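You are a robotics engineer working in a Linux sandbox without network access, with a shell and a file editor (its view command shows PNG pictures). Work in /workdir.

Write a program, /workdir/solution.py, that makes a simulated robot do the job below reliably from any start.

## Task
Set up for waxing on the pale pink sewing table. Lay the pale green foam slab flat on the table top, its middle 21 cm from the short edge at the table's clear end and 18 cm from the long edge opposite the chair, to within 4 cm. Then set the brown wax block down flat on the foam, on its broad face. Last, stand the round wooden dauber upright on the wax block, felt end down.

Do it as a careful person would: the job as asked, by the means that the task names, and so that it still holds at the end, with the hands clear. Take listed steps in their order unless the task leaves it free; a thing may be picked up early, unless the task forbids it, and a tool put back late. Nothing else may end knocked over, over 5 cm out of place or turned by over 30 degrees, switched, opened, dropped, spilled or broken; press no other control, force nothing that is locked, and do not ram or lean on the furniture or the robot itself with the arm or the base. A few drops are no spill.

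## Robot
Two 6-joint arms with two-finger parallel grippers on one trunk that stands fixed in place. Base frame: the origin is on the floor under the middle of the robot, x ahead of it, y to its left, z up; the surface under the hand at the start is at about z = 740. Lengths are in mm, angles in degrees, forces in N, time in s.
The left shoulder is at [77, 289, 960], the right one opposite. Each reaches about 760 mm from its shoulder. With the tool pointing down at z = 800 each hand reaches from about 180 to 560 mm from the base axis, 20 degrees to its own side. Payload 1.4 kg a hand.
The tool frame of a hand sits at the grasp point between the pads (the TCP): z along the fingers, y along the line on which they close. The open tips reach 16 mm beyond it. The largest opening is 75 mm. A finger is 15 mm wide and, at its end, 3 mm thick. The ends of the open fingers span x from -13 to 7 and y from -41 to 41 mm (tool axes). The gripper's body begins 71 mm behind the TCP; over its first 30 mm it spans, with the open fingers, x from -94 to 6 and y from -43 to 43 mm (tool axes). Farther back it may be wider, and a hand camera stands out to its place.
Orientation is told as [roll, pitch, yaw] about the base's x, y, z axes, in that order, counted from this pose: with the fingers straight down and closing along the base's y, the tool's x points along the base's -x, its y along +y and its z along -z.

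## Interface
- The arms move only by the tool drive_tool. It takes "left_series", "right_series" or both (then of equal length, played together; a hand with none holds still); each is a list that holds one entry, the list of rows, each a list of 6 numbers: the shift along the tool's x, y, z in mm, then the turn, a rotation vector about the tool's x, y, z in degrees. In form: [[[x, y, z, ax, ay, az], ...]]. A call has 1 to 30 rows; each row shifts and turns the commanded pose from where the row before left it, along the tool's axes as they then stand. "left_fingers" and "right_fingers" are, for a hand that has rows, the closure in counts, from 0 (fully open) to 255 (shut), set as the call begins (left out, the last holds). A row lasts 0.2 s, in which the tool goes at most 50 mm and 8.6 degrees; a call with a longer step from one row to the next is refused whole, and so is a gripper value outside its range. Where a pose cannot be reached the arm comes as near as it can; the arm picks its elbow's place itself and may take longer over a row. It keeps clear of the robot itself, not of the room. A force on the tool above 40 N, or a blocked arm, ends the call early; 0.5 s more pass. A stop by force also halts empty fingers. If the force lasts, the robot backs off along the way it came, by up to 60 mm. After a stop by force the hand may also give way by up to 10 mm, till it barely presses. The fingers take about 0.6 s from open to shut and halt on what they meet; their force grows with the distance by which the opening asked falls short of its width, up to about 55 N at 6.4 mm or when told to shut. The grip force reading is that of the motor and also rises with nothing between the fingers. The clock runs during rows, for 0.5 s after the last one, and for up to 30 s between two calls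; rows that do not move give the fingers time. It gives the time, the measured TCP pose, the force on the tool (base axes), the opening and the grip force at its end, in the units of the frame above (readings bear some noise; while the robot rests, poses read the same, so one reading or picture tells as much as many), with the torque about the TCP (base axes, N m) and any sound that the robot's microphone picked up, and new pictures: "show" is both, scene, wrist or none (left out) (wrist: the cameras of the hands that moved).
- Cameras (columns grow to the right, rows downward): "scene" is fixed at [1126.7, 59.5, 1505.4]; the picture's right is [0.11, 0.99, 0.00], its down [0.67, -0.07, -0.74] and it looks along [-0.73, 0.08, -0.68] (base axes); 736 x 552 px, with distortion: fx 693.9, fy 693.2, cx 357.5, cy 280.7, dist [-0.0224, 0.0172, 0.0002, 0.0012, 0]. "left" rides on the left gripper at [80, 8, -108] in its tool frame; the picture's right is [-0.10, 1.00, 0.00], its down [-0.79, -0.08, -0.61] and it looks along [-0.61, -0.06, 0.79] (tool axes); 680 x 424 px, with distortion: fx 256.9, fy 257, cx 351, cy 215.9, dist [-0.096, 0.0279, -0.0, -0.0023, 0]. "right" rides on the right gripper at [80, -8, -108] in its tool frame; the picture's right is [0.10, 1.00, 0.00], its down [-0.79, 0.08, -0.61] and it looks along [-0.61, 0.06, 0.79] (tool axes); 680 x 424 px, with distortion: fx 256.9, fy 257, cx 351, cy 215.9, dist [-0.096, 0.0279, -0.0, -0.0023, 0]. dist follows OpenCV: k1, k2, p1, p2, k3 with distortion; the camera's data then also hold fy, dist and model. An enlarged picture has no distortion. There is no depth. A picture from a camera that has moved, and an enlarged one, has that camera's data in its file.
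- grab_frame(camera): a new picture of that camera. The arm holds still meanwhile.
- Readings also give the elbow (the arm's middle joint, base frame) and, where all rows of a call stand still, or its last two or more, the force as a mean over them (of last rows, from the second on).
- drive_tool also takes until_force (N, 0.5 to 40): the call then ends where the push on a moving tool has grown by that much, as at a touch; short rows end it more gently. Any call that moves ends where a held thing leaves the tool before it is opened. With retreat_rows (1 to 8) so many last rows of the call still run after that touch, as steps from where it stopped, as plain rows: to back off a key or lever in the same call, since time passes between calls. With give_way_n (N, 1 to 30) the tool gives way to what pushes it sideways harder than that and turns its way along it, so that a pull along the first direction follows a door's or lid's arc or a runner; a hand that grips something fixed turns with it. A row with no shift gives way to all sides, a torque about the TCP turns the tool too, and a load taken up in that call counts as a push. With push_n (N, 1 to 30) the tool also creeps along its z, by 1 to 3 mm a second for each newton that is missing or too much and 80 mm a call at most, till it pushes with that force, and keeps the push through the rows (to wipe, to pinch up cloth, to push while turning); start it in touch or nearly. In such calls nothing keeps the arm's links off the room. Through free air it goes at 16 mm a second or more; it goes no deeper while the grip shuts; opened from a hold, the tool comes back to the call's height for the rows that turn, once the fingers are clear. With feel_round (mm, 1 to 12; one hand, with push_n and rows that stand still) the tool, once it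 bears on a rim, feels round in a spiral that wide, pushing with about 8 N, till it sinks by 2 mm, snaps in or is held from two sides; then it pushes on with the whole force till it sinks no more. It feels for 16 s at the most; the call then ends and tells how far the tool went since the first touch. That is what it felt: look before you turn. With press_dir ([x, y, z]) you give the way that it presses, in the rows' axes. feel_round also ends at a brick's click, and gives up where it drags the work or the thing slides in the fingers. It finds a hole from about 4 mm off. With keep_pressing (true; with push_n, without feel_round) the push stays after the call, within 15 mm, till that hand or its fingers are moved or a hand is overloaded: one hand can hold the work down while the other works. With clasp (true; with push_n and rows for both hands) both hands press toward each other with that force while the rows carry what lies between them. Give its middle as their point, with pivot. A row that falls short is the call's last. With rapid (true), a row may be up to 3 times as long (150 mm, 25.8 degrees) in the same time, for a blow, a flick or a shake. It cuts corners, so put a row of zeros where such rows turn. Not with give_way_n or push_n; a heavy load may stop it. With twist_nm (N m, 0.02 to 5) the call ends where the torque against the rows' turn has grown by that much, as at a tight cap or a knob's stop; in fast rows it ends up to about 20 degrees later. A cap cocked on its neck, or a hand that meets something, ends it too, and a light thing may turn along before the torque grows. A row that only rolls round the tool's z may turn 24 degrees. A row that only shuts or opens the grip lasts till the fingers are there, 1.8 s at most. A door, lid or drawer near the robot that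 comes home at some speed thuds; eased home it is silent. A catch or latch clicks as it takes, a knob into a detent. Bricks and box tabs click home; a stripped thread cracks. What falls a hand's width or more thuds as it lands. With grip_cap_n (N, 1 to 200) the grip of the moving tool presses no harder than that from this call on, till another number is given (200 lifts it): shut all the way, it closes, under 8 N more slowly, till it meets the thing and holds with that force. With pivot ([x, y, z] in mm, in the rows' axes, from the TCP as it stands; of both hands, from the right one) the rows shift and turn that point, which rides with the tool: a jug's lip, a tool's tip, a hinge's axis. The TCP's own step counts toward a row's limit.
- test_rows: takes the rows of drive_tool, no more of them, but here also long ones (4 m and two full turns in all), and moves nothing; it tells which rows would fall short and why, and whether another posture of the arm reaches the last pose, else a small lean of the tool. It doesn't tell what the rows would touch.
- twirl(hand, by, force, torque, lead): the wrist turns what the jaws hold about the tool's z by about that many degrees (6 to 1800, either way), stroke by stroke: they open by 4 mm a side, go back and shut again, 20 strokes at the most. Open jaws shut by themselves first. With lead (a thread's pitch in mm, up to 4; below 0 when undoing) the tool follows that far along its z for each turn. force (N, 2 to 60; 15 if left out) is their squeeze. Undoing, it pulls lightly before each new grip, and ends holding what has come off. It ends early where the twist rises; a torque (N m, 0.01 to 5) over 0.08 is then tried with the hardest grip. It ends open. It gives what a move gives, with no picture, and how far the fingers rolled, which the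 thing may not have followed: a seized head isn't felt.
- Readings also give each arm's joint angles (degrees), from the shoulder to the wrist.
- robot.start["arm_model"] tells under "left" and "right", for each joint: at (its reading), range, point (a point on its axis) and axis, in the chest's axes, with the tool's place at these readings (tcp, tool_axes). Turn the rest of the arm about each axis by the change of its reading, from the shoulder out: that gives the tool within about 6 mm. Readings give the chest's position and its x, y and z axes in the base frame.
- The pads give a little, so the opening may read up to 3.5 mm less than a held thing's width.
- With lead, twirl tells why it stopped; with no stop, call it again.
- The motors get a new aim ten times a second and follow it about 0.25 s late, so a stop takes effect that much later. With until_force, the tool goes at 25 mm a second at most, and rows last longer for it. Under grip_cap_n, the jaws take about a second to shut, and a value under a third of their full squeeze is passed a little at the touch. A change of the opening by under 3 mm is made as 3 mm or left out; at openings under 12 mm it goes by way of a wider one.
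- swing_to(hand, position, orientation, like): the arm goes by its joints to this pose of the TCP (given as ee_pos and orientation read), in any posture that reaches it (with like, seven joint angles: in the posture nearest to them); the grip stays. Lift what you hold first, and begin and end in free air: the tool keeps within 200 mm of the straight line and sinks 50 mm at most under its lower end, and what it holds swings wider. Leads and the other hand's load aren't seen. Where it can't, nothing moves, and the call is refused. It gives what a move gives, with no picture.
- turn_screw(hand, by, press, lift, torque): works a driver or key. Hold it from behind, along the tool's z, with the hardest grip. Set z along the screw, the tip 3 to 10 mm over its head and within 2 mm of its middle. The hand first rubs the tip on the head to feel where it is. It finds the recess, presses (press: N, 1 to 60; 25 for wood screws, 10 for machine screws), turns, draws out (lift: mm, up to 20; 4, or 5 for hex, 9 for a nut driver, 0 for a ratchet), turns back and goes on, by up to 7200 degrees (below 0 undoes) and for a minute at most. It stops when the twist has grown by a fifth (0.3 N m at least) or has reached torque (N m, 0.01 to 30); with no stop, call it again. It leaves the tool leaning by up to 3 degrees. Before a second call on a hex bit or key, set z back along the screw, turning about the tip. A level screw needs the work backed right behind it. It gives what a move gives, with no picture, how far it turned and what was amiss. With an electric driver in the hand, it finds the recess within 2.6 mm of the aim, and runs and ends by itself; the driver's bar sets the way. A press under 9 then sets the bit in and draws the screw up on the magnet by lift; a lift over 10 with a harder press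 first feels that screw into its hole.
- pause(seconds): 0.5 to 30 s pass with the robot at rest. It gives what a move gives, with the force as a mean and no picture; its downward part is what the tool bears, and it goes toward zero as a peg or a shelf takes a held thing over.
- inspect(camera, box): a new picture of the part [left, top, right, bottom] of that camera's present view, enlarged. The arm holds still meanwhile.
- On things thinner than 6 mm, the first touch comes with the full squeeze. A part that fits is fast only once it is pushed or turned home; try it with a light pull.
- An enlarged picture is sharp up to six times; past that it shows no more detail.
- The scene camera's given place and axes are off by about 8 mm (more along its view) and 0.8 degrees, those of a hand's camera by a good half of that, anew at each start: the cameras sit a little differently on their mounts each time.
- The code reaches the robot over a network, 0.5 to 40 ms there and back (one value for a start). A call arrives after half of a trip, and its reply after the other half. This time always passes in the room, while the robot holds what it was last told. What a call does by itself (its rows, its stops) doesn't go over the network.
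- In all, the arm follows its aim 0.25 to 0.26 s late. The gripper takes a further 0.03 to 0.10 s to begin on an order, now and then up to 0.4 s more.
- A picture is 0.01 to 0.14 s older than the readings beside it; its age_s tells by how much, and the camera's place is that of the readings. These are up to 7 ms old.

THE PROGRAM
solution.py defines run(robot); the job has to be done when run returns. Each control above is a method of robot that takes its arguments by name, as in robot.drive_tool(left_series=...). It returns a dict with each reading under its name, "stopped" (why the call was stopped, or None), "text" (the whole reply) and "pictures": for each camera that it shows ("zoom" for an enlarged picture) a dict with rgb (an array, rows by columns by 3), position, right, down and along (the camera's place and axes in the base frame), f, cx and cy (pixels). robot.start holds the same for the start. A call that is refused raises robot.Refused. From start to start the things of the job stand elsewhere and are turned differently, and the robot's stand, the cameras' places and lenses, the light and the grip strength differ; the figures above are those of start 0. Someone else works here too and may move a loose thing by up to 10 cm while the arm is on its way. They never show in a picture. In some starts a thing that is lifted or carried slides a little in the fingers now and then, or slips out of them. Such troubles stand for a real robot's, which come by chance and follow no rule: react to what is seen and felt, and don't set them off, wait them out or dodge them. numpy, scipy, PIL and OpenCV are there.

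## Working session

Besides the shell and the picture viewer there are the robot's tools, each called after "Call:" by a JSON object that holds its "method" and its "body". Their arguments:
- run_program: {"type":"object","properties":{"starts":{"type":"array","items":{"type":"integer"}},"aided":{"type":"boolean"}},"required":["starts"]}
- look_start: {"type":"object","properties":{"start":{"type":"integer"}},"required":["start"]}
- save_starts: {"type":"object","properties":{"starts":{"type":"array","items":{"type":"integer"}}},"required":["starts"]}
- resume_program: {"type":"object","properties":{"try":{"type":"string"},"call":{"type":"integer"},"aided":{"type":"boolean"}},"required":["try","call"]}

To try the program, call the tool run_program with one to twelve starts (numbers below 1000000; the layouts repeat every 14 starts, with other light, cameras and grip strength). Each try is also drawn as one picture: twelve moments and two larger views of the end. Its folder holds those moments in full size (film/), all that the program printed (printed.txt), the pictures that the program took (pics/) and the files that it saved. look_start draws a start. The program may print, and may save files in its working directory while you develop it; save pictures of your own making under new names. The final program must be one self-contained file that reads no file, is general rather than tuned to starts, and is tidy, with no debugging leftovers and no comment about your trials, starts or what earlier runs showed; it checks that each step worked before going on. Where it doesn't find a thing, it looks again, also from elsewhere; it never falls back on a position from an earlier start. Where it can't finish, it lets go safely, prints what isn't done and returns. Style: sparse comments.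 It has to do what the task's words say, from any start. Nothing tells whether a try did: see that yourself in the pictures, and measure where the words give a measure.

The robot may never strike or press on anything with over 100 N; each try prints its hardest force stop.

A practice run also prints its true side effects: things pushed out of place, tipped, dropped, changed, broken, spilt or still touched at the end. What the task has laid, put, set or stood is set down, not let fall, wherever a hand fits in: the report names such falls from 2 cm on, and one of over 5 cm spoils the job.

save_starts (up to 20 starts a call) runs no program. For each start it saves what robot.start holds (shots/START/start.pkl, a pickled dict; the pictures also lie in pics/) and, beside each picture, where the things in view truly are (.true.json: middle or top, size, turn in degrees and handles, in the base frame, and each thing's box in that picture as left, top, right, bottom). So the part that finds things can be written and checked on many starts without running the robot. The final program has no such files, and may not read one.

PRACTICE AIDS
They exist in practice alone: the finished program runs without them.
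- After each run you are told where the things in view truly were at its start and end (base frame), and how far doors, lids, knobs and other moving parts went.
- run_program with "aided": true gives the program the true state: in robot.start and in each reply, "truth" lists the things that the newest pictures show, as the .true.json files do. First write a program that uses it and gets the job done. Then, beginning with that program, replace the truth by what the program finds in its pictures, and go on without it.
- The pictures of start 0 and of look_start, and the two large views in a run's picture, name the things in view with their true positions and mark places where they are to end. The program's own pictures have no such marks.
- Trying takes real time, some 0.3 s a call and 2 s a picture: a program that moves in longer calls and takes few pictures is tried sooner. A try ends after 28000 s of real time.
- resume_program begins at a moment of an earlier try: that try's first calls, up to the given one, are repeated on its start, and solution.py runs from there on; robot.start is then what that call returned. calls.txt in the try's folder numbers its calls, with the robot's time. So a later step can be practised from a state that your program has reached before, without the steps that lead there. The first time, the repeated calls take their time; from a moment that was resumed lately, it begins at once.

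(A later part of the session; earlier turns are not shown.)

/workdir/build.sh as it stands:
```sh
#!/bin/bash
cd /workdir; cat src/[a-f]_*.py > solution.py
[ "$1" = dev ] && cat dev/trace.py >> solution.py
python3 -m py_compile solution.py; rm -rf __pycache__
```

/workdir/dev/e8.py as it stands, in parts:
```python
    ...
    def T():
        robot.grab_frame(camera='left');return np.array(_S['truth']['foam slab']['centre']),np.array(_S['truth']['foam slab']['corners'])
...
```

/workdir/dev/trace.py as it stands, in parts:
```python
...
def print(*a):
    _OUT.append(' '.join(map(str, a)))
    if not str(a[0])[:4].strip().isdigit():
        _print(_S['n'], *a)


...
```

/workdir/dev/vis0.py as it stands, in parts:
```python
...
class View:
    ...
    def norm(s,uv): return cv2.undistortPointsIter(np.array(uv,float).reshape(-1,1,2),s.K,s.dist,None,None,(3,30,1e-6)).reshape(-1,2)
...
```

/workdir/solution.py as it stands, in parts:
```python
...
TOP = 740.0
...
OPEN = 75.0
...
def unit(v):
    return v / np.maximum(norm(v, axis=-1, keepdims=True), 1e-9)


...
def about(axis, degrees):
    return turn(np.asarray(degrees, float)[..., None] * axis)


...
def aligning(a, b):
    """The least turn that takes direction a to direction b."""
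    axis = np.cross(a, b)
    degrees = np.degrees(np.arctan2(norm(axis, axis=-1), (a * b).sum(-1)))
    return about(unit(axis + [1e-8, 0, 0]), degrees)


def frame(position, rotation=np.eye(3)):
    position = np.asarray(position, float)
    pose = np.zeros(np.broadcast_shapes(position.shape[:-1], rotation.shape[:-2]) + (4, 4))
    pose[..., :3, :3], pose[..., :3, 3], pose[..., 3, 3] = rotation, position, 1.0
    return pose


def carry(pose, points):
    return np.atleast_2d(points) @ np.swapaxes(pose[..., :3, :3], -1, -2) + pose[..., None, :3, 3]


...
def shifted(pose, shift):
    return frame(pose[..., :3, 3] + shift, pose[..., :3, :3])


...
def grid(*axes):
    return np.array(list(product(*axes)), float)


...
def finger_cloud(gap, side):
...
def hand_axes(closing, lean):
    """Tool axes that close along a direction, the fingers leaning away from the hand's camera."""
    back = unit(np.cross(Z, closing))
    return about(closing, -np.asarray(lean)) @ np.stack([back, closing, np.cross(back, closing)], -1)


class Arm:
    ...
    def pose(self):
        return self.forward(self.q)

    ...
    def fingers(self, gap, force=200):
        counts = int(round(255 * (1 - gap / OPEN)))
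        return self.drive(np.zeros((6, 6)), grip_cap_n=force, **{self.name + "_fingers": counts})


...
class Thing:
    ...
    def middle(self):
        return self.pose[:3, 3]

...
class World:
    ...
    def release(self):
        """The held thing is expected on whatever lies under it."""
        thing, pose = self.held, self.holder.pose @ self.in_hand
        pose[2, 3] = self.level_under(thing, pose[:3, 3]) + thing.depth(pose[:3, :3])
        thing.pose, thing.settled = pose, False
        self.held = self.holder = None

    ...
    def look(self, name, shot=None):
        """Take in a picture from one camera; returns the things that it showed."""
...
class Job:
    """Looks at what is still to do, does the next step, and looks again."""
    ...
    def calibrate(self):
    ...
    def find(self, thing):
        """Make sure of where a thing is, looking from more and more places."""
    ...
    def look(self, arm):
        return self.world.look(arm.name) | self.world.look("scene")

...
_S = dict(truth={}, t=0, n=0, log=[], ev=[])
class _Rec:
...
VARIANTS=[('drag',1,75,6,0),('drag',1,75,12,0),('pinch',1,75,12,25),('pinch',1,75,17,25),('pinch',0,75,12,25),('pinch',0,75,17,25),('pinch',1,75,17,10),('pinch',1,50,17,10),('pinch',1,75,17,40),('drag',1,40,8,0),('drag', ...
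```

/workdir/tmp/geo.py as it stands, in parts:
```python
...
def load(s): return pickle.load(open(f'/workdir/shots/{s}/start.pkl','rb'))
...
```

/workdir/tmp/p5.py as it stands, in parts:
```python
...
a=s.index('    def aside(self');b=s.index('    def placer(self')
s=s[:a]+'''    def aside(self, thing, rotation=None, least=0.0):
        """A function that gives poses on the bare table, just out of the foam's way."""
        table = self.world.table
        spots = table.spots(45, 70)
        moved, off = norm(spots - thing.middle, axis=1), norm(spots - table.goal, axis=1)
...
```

```bash
cd /workdir; ls runs | tail -5; grep -n "PINCH\|BITE" src/*.py; grep -v "look\|travel" runs/012_start9/trace.txt | sed -n 1,75p | cut -c1-170
```

```text
011_start0
012_start0
012_start9
013_start9
014_start9
src/e_plan.py:7:    BITE = 25.0
src/e_plan.py:44:            spots = thing.middle + corners * thing.size[:2] / 2 @ axes[:2] + self.BITE * inward - 9 * thing.up
src/f_job.py:5:    PINCH = 0, 200
src/f_job.py:148:        arm.fingers(*self.PINCH if thing is self.foam else (0, 25))
  0   0.0 table [385.3  84.5 740. ] 271 [384.  80. 740.]
  0   0.0 table [384.9  80.3 740. ] 305 [384.  80. 740.]
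 10  28.6 table [392.2  81.4 740. ] 316 [384.  80. 740.]
 11  28.6 PICK left foam slab [612.  97. 761.] h-44 l35
 16  38.2 reach left [599. 109. 781.] h-44 l35 miss [-0.4  0.6 -1.3  0.3  0.4 -0.4] F [-5.2, 1.2, 0.4]
 19  40.5 reach left [609. 100. 761.] h-44 l35 miss [ 1.1 -0.5  0.2 -0.2 -0.2  0.2] F [-6.1, 2.5, 1.9]
 21  46.2 fingers left (0, 10) 25.5 6.0
 23  48.0 reach left [615.  97. 784.] h-44 l36 miss [-5.4  1.5 -4.8  0.5  1.3  0. ] F [11.8, -3.2, -2.9]
 24  48.0 release [358. 179. 761.] h-44 l35
   STOP stopped in row 3 (left hand): the held thing left the tool; the commanded pose is now the measured one
V (25, 35, 0, 10) setback stopped in row 3 (left hand): the held thing left the tool; the commanded pose is now the measured one 0.0 41.1
 26  51.9 fingers left (75.0,) 75.1 0.0
 29  54.4 PICK left foam slab [605.  89. 761.] h-39 l35
 31  58.0 reach left [579. 111. 810.] h-39 l35 miss [ 1.4 -0.6  2.3 -0.4 -0.1  0.2] F [-2.8, 1.5, 1.5]
 34  60.5 reach left [594.  98. 781.] h-39 l35 miss [ 0.   0.9 -2.2  0.4 -0.2  0.1] F [-6.0, 2.6, 0.9]
 37  63.0 reach left [605.  89. 761.] h-39 l35 miss [-0.4  1.  -0.3  0.3  0.3 -0.1] F [-12.1, 4.7, 2.2]
 39  68.8 fingers left (0, 10) 25.5 6.5
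 41  71.0 reach left [608.  88. 782.] h-39 l35 miss [-3.1  1.  -4.9  0.3  0.6 -0.1] F [-0.2, 1.2, -0.6]
 42  71.0 release [353. 173. 760.] h-39 l35
 45  75.5 release [354. 173. 760.] h-40 l35
 46  77.5 reach left [354. 173. 772.] h-40 l35 miss [-0.2 -0.3 -0.9 -0.2  0.1  0.1] F [-0.1, 0.1, 4.6]
 48  77.5 release [354. 173. 760.] h-39 l35
 50  81.0 reach left [354. 173. 758.] h-39 l35 miss [ 4.4 -1.4  3.5 -0.4 -1.1  0.2] F [-3.2, 1.3, 9.2]
 52  83.2 fingers left (75.0,) 74.8 0.1
V (32, 35, 0, 10) 29 l grip (25.5, 6.5) (0.3, 3.2) rise 2 close [-2.  0.  1.] -4 drift 40 F [-3.2, 1.3, 9.2] open [-22.  -5.   0.] miss [10. -4.] est [15.  3.]
 56  85.7 PICK left foam slab [373. 176. 761.] h-97 l35
 60  92.0 reach left [374. 192. 781.] h-98 l35 miss [-0.5  2.  -0.7 -0.2  0.3 -0.2] F [1.0, 0.9, 1.4]
 63  94.2 reach left [373. 177. 761.] h-98 l35 miss [ 0.7 -1.2 -0.1 -0.3 -0.2  0.1] F [0.9, 1.5, 1.8]
 65  97.5 fingers left (18, 200) 19.0 12.2
   STOP stopped in row 6 (left hand): the held thing left the tool; the commanded pose is now the measured one
V (32, 35, 18, 200) setback stopped in row 6 (left hand): the held thing left the tool; the commanded pose is now the measured one 17.7 5.4
 68 101.3 fingers left (75.0,) 75.1 0.0
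 71 103.8 PICK left foam slab [370. 175. 761.] h-93 l35
 72 105.9 reach left [372. 209. 810.] h-93 l35 miss [-0.4  1.2  1.2 -0.2 -0.5  0.1] F [1.1, -0.7, 0.4]
 76 109.4 reach left [371. 189. 781.] h-93 l35 miss [-1.5  0.1 -0.7  0.1  0.6 -0. ] F [0.5, -0.7, -3.1]
 81 113.9 reach left [370. 174. 761.] h-93 l35 miss [ 1.5 -0.2 -0.3 -0.  -0.3 -0. ] F [-0.3, 0.7, -1.3]
   STOP stopped in row 4 (left hand): the held thing left the tool; the commanded pose is now the measured one
 83 116.4 fingers left (12, 200) 13.6 10.8
 85 118.1 reach left [373. 173. 783.] h-93 l35 miss [ 0.3  0.  -0.2 -0.   0.2  0.1] F [-0.2, 0.4, -2.1]
 86 118.1 release [568. 115. 760.] h-93 l35
 89 121.6 release [569. 116. 760.] h-93 l35
 90 123.7 reach left [569. 116. 772.] h-93 l35 miss [-2.1  0.5 -1.7 -0.   0.5  0. ] F [-10.4, 1.9, 2.9]
 92 123.7 release [569. 115. 760.] h-93 l35
 94 127.2 reach left [569. 115. 758.] h-93 l35 miss [ 1.7 -0.4  3.8 -0.3 -0.4  0.2] F [4.6, 0.4, 5.6]
 96 129.4 fingers left (75.0,) 74.8 0.1
V (25, 35, 12, 200) 71 l grip (13.6, 10.8) (13.3, 10.2) rise 3 close [1. 0. 1.] -1 drift 10 F [4.6, 0.4, 5.6] open [ 2. -5.  0.] miss [ -8. -19.] est [-3. -7.]
100 131.9 PICK left foam slab [566. 102. 761.] h-94 l35
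101 134.0 reach left [568. 136. 810.] h-94 l35 miss [ 1.6  1.9  2.4  0.3 -0.4  0.5] F [-2.2, 0.8, 0.0]
106 138.8 reach left [567. 116. 781.] h-94 l35 miss [ 3.5 -1.7  7.6 -0.3 -0.8  0.1] F [7.5, -1.1, -0.3]
111 143.5 reach left [566. 102. 761.] h-94 l35 miss [-0.2 -0.4  1.3  0.1  0.1 -0.2] F [0.9, 0.0, -1.2]
113 150.2 fingers left (0, 20) 0.7 38.0
V (32, 35, 0, 20) setback the fingers missed the foam slab 0.7 38.0
114 152.4 fingers left (75.0,) 74.8 0.1
117 154.9 PICK left foam slab [564.  59. 761.] h-9 l25
123 164.5 reach left [553.  61. 784.] h-9 l25 miss [ 0.3  1.  -0.1  0.2  0.  -0.2] F [-5.1, 2.7, 0.0]
128 169.2 reach left [564.  59. 761.] h-9 l25 miss [ 1.3 -0.6  2.7 -0.1 -0.3 -0. ] F [-6.3, 2.9, 2.4]
130 175.0 fingers left (0, 10) 24.5 6.8
   STOP stopped in row 6 (left hand): the held thing left the tool; the commanded pose is now the measured one
V (32, 25, 0, 10) setback stopped in row 6 (left hand): the held thing left the tool; the commanded pose is now the measured one 0.0 18.1
133 179.8 fingers left (75.0,) 74.5 0.1
136 182.3 PICK left foam slab [568. 109. 760.] h-12 l45
140 187.1 reach left [551. 113. 777.] h-12 l45 miss [ 2.  -0.8  2.6 -0.  -0.7 -0.3] F [-4.6, 0.6, 1.7]
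144 190.5 reach left [568. 109. 760.] h-12 l45 miss [ 1.  -0.5 -0.1 -0.1  0.   0.1] F [-5.4, 1.9, 1.2]
146 195.8 fingers left (0, 10) 26.2 6.6
148 197.6 reach left [573. 107. 783.] h-12 l46 miss [-1.   1.3 -1.9  0.   0.2  0. ] F [0.8, -1.1, -2.8]
149 197.6 release [382. 180. 759.] h-57 l45
   STOP stopped in row 4 (left hand): the held thing left the tool; the commanded pose is now the measured one
V (32, 45, 0, 10) setback stopped in row 4 (left hand): the held thing left the tool; the commanded pose is now the measured one 0.0 41.2
151 201.2 fingers left (75.0,) 75.1 0.1
156 206.0 PICK left foam slab [611. 149. 761.] h-34 l35
160 210.6 reach left [599. 157. 781.] h-34 l35 miss [ 1.8  0.3  2.  -0.  -0.1 -0.3] F [-5.6, 1.5, 1.1]
165 215.1 reach left [611. 149. 761.] h-34 l35 miss [-0.7  0.4 -3.3  0.1  0.1 -0.1] F [-1.0, 0.5, 0.6]
169 218.6 reach left [612. 149. 761.] h-34 l35 miss [ 0.  -0.6  1.4  0.1  0.2 -0.1] F [3.5, -0.5, -1.6]
170 221.0 fingers left (24, 200) 24.5 6.9
   STOP stopped in row 5 (left hand): the held thing left the tool; the commanded pose is now the measured one
```

```bash
cd /workdir/tmp; python3 - <<'EOF'
import pickle
L=pickle.load(open('/workdir/runs/012_start9/log.pkl','rb'))
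for n in list(range(17,27))+list(range(64,70))+list(range(80,90)):
    k,kw,r=L[n];print(n,k,{a:b for a,b in kw.items() if 'series' not in a},r.get('time'),r.get('left_finger_gap'),r.get('left_grip_force'),r.get('left_ee_pos'),r.get('left_contact_force'),(r.get('stopped') or '')[:40])
EOF
```

```text
17 grab_frame {'camera': 'left'} None None None None None 
18 grab_frame {'camera': 'scene'} None None None None None 
19 drive_tool {} 40.5 75.1 0.1 [603.3, 89.7, 763.0] [-6.1, 2.5, 1.9] 
20 grab_frame {'camera': 'left'} None None None None None 
21 drive_tool {'grip_cap_n': 10, 'left_fingers': 255} 46.2 25.5 6.0 [607.7, 87.5, 765.6] [-0.8, 1.4, 2.4] 
22 grab_frame {'camera': 'left'} None None None None None 
23 drive_tool {} 48.0 14.3 4.4 [602.3, 89.1, 780.8] [11.8, -3.2, -2.9] 
24 grab_frame {'camera': 'left'} None None None None None 
25 drive_tool {} 49.8 0.0 41.1 [574.8, 99.0, 785.0] [0.2, 0.5, 1.1] stopped in row 3 (left hand): the held t
26 drive_tool {'grip_cap_n': 200, 'left_fingers': 0} 51.9 75.1 0.0 [574.7, 99.0, 785.3] [-3.0, 0.2, 0.5] 
64 grab_frame {'camera': 'left'} None None None None None 
65 drive_tool {'grip_cap_n': 200, 'left_fingers': 194} 97.5 19.0 12.2 [366.3, 170.8, 761.6] [0.0, 1.2, 3.1] 
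66 grab_frame {'camera': 'left'} None None None None None 
67 drive_tool {} 99.1 17.7 5.4 [367.8, 170.3, 782.4] [-0.2, 1.2, -2.7] stopped in row 6 (left hand): the held t
68 drive_tool {'grip_cap_n': 200, 'left_fingers': 0} 101.3 75.1 0.0 [368.1, 170.9, 782.3] [0.3, -0.2, 0.5] 
69 drive_tool {} 103.8 75.1 0.1 [372.4, 203.6, 831.3] [0.1, 0.1, -3.4] 
80 drive_tool {} 112.8 75.1 0.1 [361.0, 169.2, 761.0] [-2.5, 0.5, 1.6] 
81 drive_tool {} 113.9 75.1 0.1 [364.7, 168.5, 761.5] [-0.3, 0.7, -1.3] 
82 grab_frame {'camera': 'left'} None None None None None 
83 drive_tool {'grip_cap_n': 200, 'left_fingers': 214} 116.4 13.6 10.8 [366.7, 167.4, 764.6] [-0.5, 0.6, 0.8] stopped in row 4 (left hand): the held t
84 grab_frame {'camera': 'left'} None None None None None 
85 drive_tool {} 118.1 13.3 8.6 [367.0, 167.4, 784.3] [-0.2, 0.4, -2.1] 
86 grab_frame {'camera': 'left'} None None None None None 
87 drive_tool {} 121.6 13.3 8.1 [561.0, 105.1, 798.2] [-13.3, 3.5, 1.4] 
88 grab_frame {'camera': 'left'} None None None None None 
89 grab_frame {'camera': 'scene'} None None None None None 
```

```bash
cd /workdir/tmp; cat > cr2.py <<'EOF'
import sys,pickle,cv2,numpy as np
L=pickle.load(open(f'/workdir/runs/{sys.argv[1]}/log.pkl','rb'));T=[]
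for n in map(int,sys.argv[2:]):
    for c,p in L[n][2]['pictures'].items():
        if c=='scene':continue
        im=cv2.resize(np.ascontiguousarray(p['rgb'][100:330,220:480,::-1]),None,fx=1.5,fy=1.5,interpolation=cv2.INTER_CUBIC);cv2.putText(im,f'{n} {c}',(3,14),0,.5,(0,0,255),1);T.append(im)
while len(T)%4:T.append(T[0]*0)
cv2.imwrite('/workdir/tmp/a.png',np.vstack([np.hstack(T[i:i+4]) for i in range(0,len(T),4)]))
EOF
python3 cr2.py 012_start9 20 22 24 38 40 42 44 64 66 82 84 86
```

```text
(no output)
```

View /workdir/tmp/a.png

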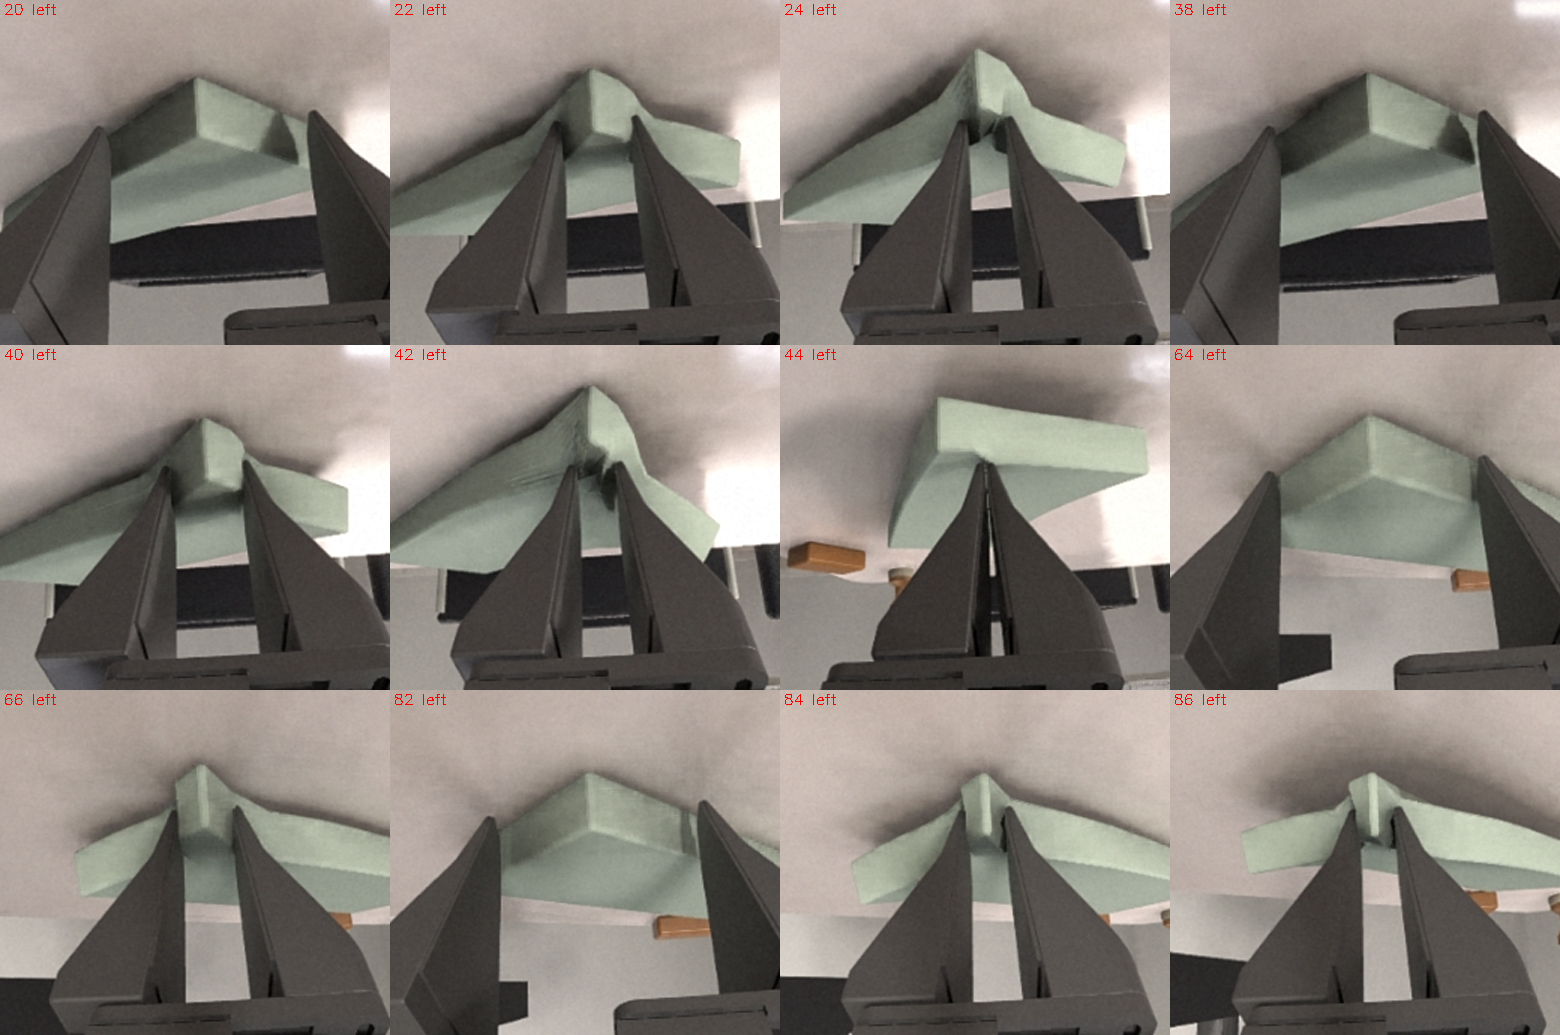

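```bash
cd /workdir; cat > dev/e9.py <<'EOF'


def run(robot):
    robot=_Rec(robot);j=Job(robot);w=j.world;P=j.planner;f=j.foam;arm=j.arms['left']
    j.calibrate()
    def T(pic=True):
        if pic: robot.grab_frame(camera='left')
        return np.array(_S['truth']['foam slab']['centre']),np.array(_S['truth']['foam slab']['corners'])
    def yaw(c): d=c[1]-c[0]+c[2]-c[3];return np.degrees(np.arctan2(d[1],d[0]))
    def soft(fn,*a,**k):
        for _ in range(2):
            try: return fn(*a,**k)
            except Setback as e: stops.append(1)
    def grip(bite,lean,floor):
        ax=f.pose[:3,:2].T*[1,1,0];cs=grid((-1,1),(-1,1));pts=f.middle+cs*f.size[:2]/2@ax
        i=norm(pts[:,:2]-[300,420],axis=1).argmin();inw=-unit(cs[i]@ax);R=hand_axes(np.cross(Z,inw),lean)
        g=frame(pts[i]+bite*inw-R@[1,0,16],R);g[2,3]+=TOP+floor-carry(g,finger_cloud(0,1))[:,2].min();return g
    rng=np.random.default_rng(int(robot.start['left_ee_pos'][0]*10));V=[VARIANTS[i] for i in rng.permutation(len(VARIANTS))]
    home=None;rows=[]
    for k,v in enumerate(V):
        bite,lean,floor,gap=v;stops=[]
        g=grip(bite,lean,floor);soft(j.go,arm,g@frame(-45*Z))
        if f not in w.look('left'): f.fresh=False;j.find(f);soft(j.go,arm,grip(bite,lean,floor)@frame(-45*Z));w.look('left')
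        g=grip(bite,lean,floor);c0,k0=T(False);ci=norm(k0[:,:2]-g[:2,3],axis=1).argmin()
        if home is None: home=g[:3,3]+[-70,20,0];hh=g[:3,1].copy()
        soft(arm.reach,g,pace=7,tries=2,within=2.5);h0=arm.pose;F=_S['log'][-1][2]['left_contact_force']
        arm.fingers(gap);g0=arm.gap,arm.squeeze;h1=arm.pose;n=_S['n']
        up=shifted(g,45*Z);soft(arm.reach,up,pace=9,tries=1)
        R=aligning(g[:3,1],hh)@g[:3,:3];end=frame(np.r_[home[:2],h1[2,3]+1],R)
        soft(arm.reach,frame(end[:3,3]+[-60,0,45],about(Z,-20)@R),pace=22,tries=1);soft(arm.reach,shifted(end,45*Z),pace=22,tries=1)
        c2,k2=T();h2=arm.pose;g1=arm.gap,arm.squeeze
        slip=(h2[2,3]-h0[2,3])-(k2[ci,2]-k0[ci,2])
        soft(arm.reach,end,pace=7,tries=1);h3=arm.pose;arm.fingers(OPEN);soft(arm.reach,arm.pose@frame(-50*Z),pace=10,tries=1);w.release() if w.held else None
        f.pose=h3@inv(h0)@f.pose;f.pose=frame(np.r_[f.middle[:2],751],aligning(f.up,Z)@f.pose[:3,:3]);exp=f.middle.copy();f.settled=False
        if f not in w.look('left'): f.fresh=False;j.find(f)
        print('V',v,n,'z%.0f Fz%.0f'%(h0[2,3]-g[2,3]+floor,F[2]),'rise%.0f'%(h1[2,3]-h0[2,3]),'grip',g0,g1,'slip %.0f'%slip,'stops',len(stops),'err %.0f'%norm((f.middle-exp)[:2]))
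    _pk.dump(_S['log'], open('log.pkl', 'wb'));open('trace.txt', 'w').write('\n'.join(_OUT) + '\n')
EOF
./build.sh dev; cat dev/e9.py >> solution.py; echo "VARIANTS=[(b,l,-2,g) for b in(18,24,30) for l in (22,35,45) for g in(3,11)]+[(24,35,4,3),(24,35,4,11),(18,35,4,7),(24,35,-6,11)]" >> solution.py
```

```text
(no output)
```

Call:
{"method": "run_program", "body": {"starts": [9,8], "aided": true}}

```text
start 9: the program ran to its end; ended at 654 s after 325 calls; force stops 0; side effects: none; picture: runs/015_start9/film.png
truly, at the start (base frame, mm): foam block middle [638.0, -8.0, 751.0]; second sewing table top top [488.0, 262.0, 740.0], turned -135.0 degrees; leather wax block middle [431.0, -145.0, 751.0], turned -7.0 degrees; felt dauber middle [564.0, -201.0, 773.0], turned 107.0 degrees
truly, at the end (base frame, mm): foam block middle [593.0, -5.0, 751.0]; second sewing table top top [488.0, 262.0, 740.0], turned -135.0 degrees; leather wax block middle [431.0, -145.0, 751.0], turned -7.0 degrees; felt dauber middle [564.0, -201.0, 773.0], turned 107.0 degrees
20    STOP stopped in row 3 (left hand): the held thing left the tool; the commanded pose is now the measured one
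27 V (30, 22, -2, 11) 18 z-4 Fz18 rise-1 grip (12.2, 6.3) (10.9, 0.1) slip 48 stops 2 err 35
31    STOP stopped in row 4 (left hand): the held thing left the tool; the commanded pose is now the measured one
39 V (24, 35, 4, 11) 31 z5 Fz1 rise5 grip (12.2, 9.6) (11.6, 5.5) slip 5 stops 0 err 13
51 V (24, 35, 4, 3) 43 z4 Fz1 rise5 grip (4.8, 17.4) (4.1, 11.7) slip 19 stops 0 err 22
64 V (24, 45, -2, 11) 56 z-1 Fz3 rise0 grip (12.6, 18.2) (12.2, 16.1) slip 7 stops 0 err 0
77 V (30, 22, -2, 3) 69 z-1 Fz4 rise0 grip (11.2, 44.4) (3.4, 15.3) slip 28 stops 0 err 27
91 V (30, 35, -2, 11) 83 z1 Fz20 rise-4 grip (11.9, 5.0) (10.9, 0.0) slip 48 stops 2 err 60
105 V (18, 22, -2, 11) 97 z0 Fz20 rise-3 grip (12.2, 5.8) (10.9, 0.0) slip 29 stops 2 err 72
119 V (30, 45, -2, 11) 111 z0 Fz22 rise-4 grip (11.6, 4.0) (10.5, 0.0) slip 11 stops 2 err 35
133 V (24, 22, -2, 11) 125 z-0 Fz16 rise-3 grip (12.2, 5.1) (11.2, 0.0) slip 52 stops 2 err 78
147 V (24, 35, -2, 11) 139 z0 Fz21 rise-4 grip (12.2, 6.8) (10.9, 0.1) slip 47 stops 2 err 56
161 V (18, 35, 4, 7) 153 z3 Fz14 rise-5 grip (7.1, 0.7) (7.1, 0.0) slip 48 stops 2 err 64
175 V (18, 35, -2, 11) 167 z0 Fz23 rise-4 grip (11.9, 5.5) (10.5, 0.1) slip 9 stops 2 err 23
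189 V (30, 35, -2, 3) 181 z0 Fz20 rise-4 grip (3.7, 6.0) (2.7, 0.1) slip 48 stops 2 err 16
208 V (24, 22, -2, 3) 200 z-1 Fz22 rise-3 grip (3.4, 7.3) (2.0, 0.1) slip 27 stops 4 err 14
227 V (18, 22, -2, 3) 219 z0 Fz18 rise-4 grip (3.1, 5.5) (2.0, 0.1) slip 51 stops 4 err 79
241 V (18, 45, -2, 3) 233 z1 Fz17 rise-4 grip (4.1, 3.6) (3.4, 0.0) slip 47 stops 2 err 49
255 V (18, 35, -2, 3) 247 z0 Fz18 rise-3 grip (4.4, 6.0) (3.1, 0.0) slip 53 stops 2 err 56
269 V (18, 45, -2, 11) 261 z-0 Fz23 rise-4 grip (11.9, 5.8) (10.9, 0.0) slip 16 stops 2 err 53
283 V (24, 35, -6, 11) 275 z-1 Fz27 rise-4 grip (11.9, 7.6) (10.5, 0.1) slip 3 stops 2 err 21
297 V (24, 35, -2, 3) 289 z1 Fz17 rise-4 grip (4.8, 5.0) (3.7, 0.0) slip 50 stops 2 err 56
311 V (30, 45, -2, 3) 303 z0 Fz23 rise-4 grip (3.1, 5.7) (2.0, 0.1) slip 47 stops 2 err 45
325 V (24, 45, -2, 3) 317 z-0 Fz19 rise-4 grip (3.1, 4.4) (2.4, 0.0) slip 48 stops 2 err 45

start 8: the program ran to its end; ended at 562 s after 302 calls; force stops 0; side effects: none; picture: runs/015_start8/film.png
truly, at the start (base frame, mm): foam block middle [638.0, 63.0, 751.0]; second sewing table top top [488.0, 332.0, 740.0], turned -135.0 degrees; leather wax block middle [462.0, -32.0, 751.0], turned 133.0 degrees; felt dauber middle [583.0, -171.0, 773.0], turned 148.0 degrees
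truly, at the end (base frame, mm): foam block middle [564.0, 79.0, 751.0]; second sewing table top top [488.0, 332.0, 740.0], turned -135.0 degrees; leather wax block middle [430.0, -49.0, 751.0], turned 152.0 degrees; felt dauber middle [583.0, -171.0, 773.0], turned 148.0 degrees
106 z-0 Fz4 rise1 grip (13.2, 11.7) (12.2, 12.3) slip 6 stops 0 err 4
119    STOP stopped in row 1 (left hand): the held thing left the tool; the commanded pose is now the measured one
122    STOP stopped in row 3 (left hand): the held thing left the tool; the commanded pose is now the measured one
123    STOP stopped in row 2 (left hand): the held thing left the tool; the commanded pose is now the measured one
128 V (30, 22, -2, 11) 119 z0 Fz4 rise3 grip (9.6, 50.8) (14.5, 0.6) slip 21 stops 2 err 23
138    STOP stopped in row 11 (left hand): the held thing left the tool; the commanded pose is now the measured one
142 V (24, 35, 4, 3) 133 z4 Fz2 rise1 grip (8.2, 28.2) (3.6, 11.8) slip 20 stops 1 err 43
149    STOP stopped in row 6 (left hand): the held thing left the tool; the commanded pose is now the measured one
157 V (24, 35, -6, 11) 149 z-0 Fz8 rise3 grip (10.2, 19.4) (11.6, 14.3) slip 7 stops 0 err 6
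170 V (30, 45, -2, 3) 162 z0 Fz4 rise-0 grip (10.2, 37.2) (8.6, 27.5) slip 7 stops 0 err 8
183 V (24, 45, -2, 3) 175 z0 Fz3 rise0 grip (8.2, 28.5) (8.2, 27.9) slip 8 stops 0 err 2
196 V (30, 35, -2, 11) 188 z0 Fz5 rise1 grip (12.9, 23.5) (12.2, 12.9) slip 8 stops 0 err 6
209 V (30, 22, -2, 3) 201 z0 Fz4 rise1 grip (11.6, 39.1) (4.3, 19.8) slip 25 stops 0 err 12
214    STOP stopped in row 2 (left hand): the held thing left the tool; the commanded pose is now the measured one
222 V (24, 35, 4, 11) 214 z1 Fz-1 rise1 grip (12.2, 13.1) (12.2, 11.9) slip 6 stops 0 err 4
235 V (24, 22, -2, 11) 227 z0 Fz5 rise-0 grip (12.5, 25.9) (11.9, 15.0) slip 5 stops 0 err 10
240    STOP stopped in row 6 (left hand): the held thing left the tool; the commanded pose is now the measured one
243    STOP stopped in row 2 (left hand): the held thing left the tool; the commanded pose is now the measured one
249 V (24, 45, -2, 11) 240 z0 Fz3 rise1 grip (9.9, 19.9) (11.2, 14.1) slip 7 stops 1 err 2
254    STOP stopped in row 3 (left hand): the held thing left the tool; the commanded pose is now the measured one
262 V (18, 22, -2, 11) 254 z0 Fz3 rise2 grip (12.2, 14.2) (12.2, 14.0) slip 6 stops 0 err 4
275 V (24, 35, -2, 3) 267 z-0 Fz3 rise0 grip (7.9, 33.3) (7.6, 33.4) slip 6 stops 0 err 6
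280    STOP stopped in row 2 (left hand): the held thing left the tool; the commanded pose is now the measured one
288 V (18, 45, -2, 11) 280 z1 Fz2 rise0 grip (10.9, 14.6) (9.2, 16.4) slip 9 stops 0 err 6
302 V (18, 35, -2, 3) 294 z1 Fz5 rise-0 grip (7.9, 27.8) (7.6, 26.9) slip 8 stops 0 err 5
```

```bash
cd /workdir; grep "^V" runs/015_start8/trace.txt | sort | cut -c1-120; grep -v STOP runs/015_start9/trace.txt | sed -n '/^ 6[0-9] /,/^11[0-9] /p' | grep "look\|^V\|reach" | cut -c1-170 | head -48
```

```text
V (18, 22, -2, 11) 254 z0 Fz3 rise2 grip (12.2, 14.2) (12.2, 14.0) slip 6 stops 0 err 4
V (18, 22, -2, 3) 93 z-1 Fz4 rise0 grip (8.2, 31.9) (8.2, 29.9) slip 7 stops 0 err 4
V (18, 35, -2, 11) 27 z1 Fz5 rise2 grip (12.5, 12.4) (11.2, 14.4) slip 7 stops 0 err 5
V (18, 35, -2, 3) 294 z1 Fz5 rise-0 grip (7.9, 27.8) (7.6, 26.9) slip 8 stops 0 err 5
V (18, 35, 4, 7) 14 z5 Fz2 rise8 grip (5.3, 14.3) (6.3, 0.1) slip 56 stops 0 err 5
V (18, 45, -2, 11) 280 z1 Fz2 rise0 grip (10.9, 14.6) (9.2, 16.4) slip 9 stops 0 err 6
V (18, 45, -2, 3) 53 z-0 Fz2 rise2 grip (5.3, 30.0) (5.0, 29.3) slip 7 stops 0 err 6
V (24, 22, -2, 11) 227 z0 Fz5 rise-0 grip (12.5, 25.9) (11.9, 15.0) slip 5 stops 0 err 10
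V (24, 22, -2, 3) 40 z-0 Fz3 rise1 grip (10.2, 35.9) (6.6, 51.3) slip 6 stops 0 err 5
V (24, 35, -2, 11) 106 z-0 Fz4 rise1 grip (13.2, 11.7) (12.2, 12.3) slip 6 stops 0 err 4
V (24, 35, -2, 3) 267 z-0 Fz3 rise0 grip (7.9, 33.3) (7.6, 33.4) slip 6 stops 0 err 6
V (24, 35, -6, 11) 149 z-0 Fz8 rise3 grip (10.2, 19.4) (11.6, 14.3) slip 7 stops 0 err 6
V (24, 35, 4, 11) 214 z1 Fz-1 rise1 grip (12.2, 13.1) (12.2, 11.9) slip 6 stops 0 err 4
V (24, 35, 4, 3) 133 z4 Fz2 rise1 grip (8.2, 28.2) (3.6, 11.8) slip 20 stops 1 err 43
V (24, 45, -2, 11) 240 z0 Fz3 rise1 grip (9.9, 19.9) (11.2, 14.1) slip 7 stops 1 err 2
V (24, 45, -2, 3) 175 z0 Fz3 rise0 grip (8.2, 28.5) (8.2, 27.9) slip 8 stops 0 err 2
V (30, 22, -2, 11) 119 z0 Fz4 rise3 grip (9.6, 50.8) (14.5, 0.6) slip 21 stops 2 err 23
V (30, 22, -2, 3) 201 z0 Fz4 rise1 grip (11.6, 39.1) (4.3, 19.8) slip 25 stops 0 err 12
V (30, 35, -2, 11) 188 z0 Fz5 rise1 grip (12.9, 23.5) (12.2, 12.9) slip 8 stops 0 err 6
V (30, 35, -2, 3) 66 z0 Fz5 rise0 grip (8.2, 60.0) (4.6, 19.6) slip 22 stops 0 err 56
V (30, 45, -2, 11) 79 z0 Fz3 rise0 grip (12.5, 20.2) (11.9, 13.4) slip 4 stops 1 err 10
V (30, 45, -2, 3) 162 z0 Fz4 rise-0 grip (10.2, 37.2) (8.6, 27.5) slip 7 stops 0 err 8
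 61 128.2 reach left [545. 115. 756.] h-44 l45 miss [-0.3  0.3  2.  -0.2 -0.3  0.3] F [0.8, 0.9, 3.7]
 63 132.6 reach left [518. 140. 790.] h-44 l45 miss [-1.   0.8 -2.3  0.5  0.2 -0. ] F [3.2, -0.8, -2.6]
 64 132.6 look l F [ 6 12  0]/ t0 | W [9 8 0]/0 t0 | D [10 11  0]/0 t0
V (24, 45, -2, 11) 56 z-1 Fz3 rise0 grip (12.6, 18.2) (12.2, 16.1) slip 7 stops 0 err 0
 66 135.0 look l F [ 6 11  0]/ t0 | W [8 9 0]/0 t0 | d [10 11  0]/0 t0
 68 139.0 reach left [556. 108. 755.] h-47 l22 miss [ 0.9 -0.1  1.3  0.2 -0.3 -0.2] F [3.2, -1.3, 3.8]
 70 144.7 reach left [556. 108. 800.] h-47 l22 miss [-2.3  2.  -9.   0.4  0.8  0. ] F [-1.0, -0.4, -2.0]
 71 147.0 reach left [485. 115. 802.] h-64 l22 miss [-0.5  2.6 -0.4  0.4 -0.1  0.2] F [5.1, -1.3, -1.5]
 72 149.3 reach left [545. 115. 802.] h-44 l22 miss [ 0.2 -3.1  3.6 -0.3 -0.1 -0.1] F [-6.9, 2.5, 0.2]
 74 152.1 reach left [545. 115. 757.] h-44 l22 miss [ 2.5  0.1 13.5 -0.4 -0.7  0.1] F [-3.8, 1.4, 6.6]
 76 156.5 reach left [531. 130. 805.] h-44 l22 miss [ 0.9 -2.2 -4.1  0.3  0.   0.1] F [4.9, -2.1, -0.6]
 77 156.5 look l F [ 6 12  0]/ t0 | W [8 9 0]/0 t0 | d [10 11  0]/0 t0
V (30, 22, -2, 3) 69 z-1 Fz4 rise0 grip (11.2, 44.4) (3.4, 15.3) slip 28 stops 0 err 27
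 80 161.2 look l F [ 6 13  0]/ t0 | w [8 9 0]/0 t0 | D [ 9 11  0]/0 t0
 82 167.7 reach left [642.  97. 755.] h-89 l35 miss [-69.2  31.9   2.7   2.9   6.3   2.5] F [-3.5, 9.4, 20.4]
 84 172.4 reach left [642.  97. 800.] h-89 l35 miss [-47.9  31.  -44.9   2.6  -0.7  -0.4] F [5.3, 9.9, 11.3]
 85 175.1 reach left [485. 115. 799.] h-64 l35 miss [-42.2 -32.4 -25.9  -3.9   9.2  -4.3] F [3.7, 0.5, -2.2]
 86 177.8 reach left [545. 115. 799.] h-44 l35 miss [ 0.2 -3.   5.8 -0.2 -0.8 -0.2] F [-7.1, 2.2, 1.3]
 88 180.8 reach left [545. 115. 754.] h-44 l35 miss [-2.2  2.9  1.5  0.4  0.4  0.4] F [-1.2, 0.1, 4.0]
 90 185.2 reach left [525. 138. 798.] h-44 l34 miss [-1.4 -2.9 -5.3  0.   0.5 -0.2] F [4.4, -2.8, -2.3]
 91 185.2 look l F [ 5 13  0]/ t0 | W [8 9 0]/0 t0 | d [ 9 11  0]/0 t0
V (30, 35, -2, 11) 83 z1 Fz20 rise-4 grip (11.9, 5.0) (10.9, 0.0) slip 48 stops 2 err 60
 94 190.0 look l F [ 5 13  0]/ t0 | w [8 9 0]/0 t0 | d [ 9 11  0]/0 t0
 96 196.8 reach left [642. 106. 755.] h-89 l22 miss [-83.3  33.3   2.    3.3   5.8   1.9] F [-2.9, 4.4, 19.6]
 98 199.7 reach left [642. 106. 800.] h-89 l22 miss [-60.   33.5 -46.3   3.2   0.3   1.7] F [-0.2, 4.9, 17.2]
 99 202.2 reach left [485. 115. 800.] h-64 l22 miss [ 15.8 -13.  -43.1  -3.1  -4.1  -3.1] F [6.2, -0.5, 1.7]
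100 204.9 reach left [545. 115. 800.] h-44 l22 miss [-26.5  -5.4 -14.   -0.5   6.5  -0.6] F [-5.5, 1.4, 0.6]
102 207.5 reach left [545. 115. 755.] h-44 l22 miss [-5.4  1.1  1.5  0.3  0.6  0.2] F [2.0, -1.0, 3.6]
104 211.9 reach left [527. 128. 805.] h-44 l22 miss [ -4.6   3.6 -15.3   0.8   1.2  -0.3] F [4.0, -2.8, -1.8]
105 211.9 look l F [ 5 12  0]/ t0 | W [8 9 0]/0 t0 | d [ 9 11  0]/0 t0
V (18, 22, -2, 11) 97 z0 Fz20 rise-3 grip (12.2, 5.8) (10.9, 0.0) slip 29 stops 2 err 72
108 217.5 look l F [ 6 12  0]/ t0 | w [8 9 0]/0 t0 | d [ 9 11  0]/0 t0
110 223.9 reach left [642.  98. 754.] h-89 l45 miss [-57.   31.1   2.4   1.4   6.6   3. ] F [-3.9, 14.3, 22.2]
```

```bash
cd /workdir/tmp; python3 - <<'EOF'
import pickle
L=pickle.load(open('/workdir/runs/015_start9/log.pkl','rb'))
print([(n,L[n][1]['camera'][0]) for n in range(60,125) if L[n][0]=='grab_frame'])
EOF
```

```text
[(60, 'l'), (64, 'l'), (66, 'l'), (73, 'l'), (77, 'l'), (80, 'l'), (87, 'l'), (91, 'l'), (94, 'l'), (101, 'l'), (105, 'l'), (108, 'l'), (115, 'l'), (119, 'l'), (122, 'l')]
```

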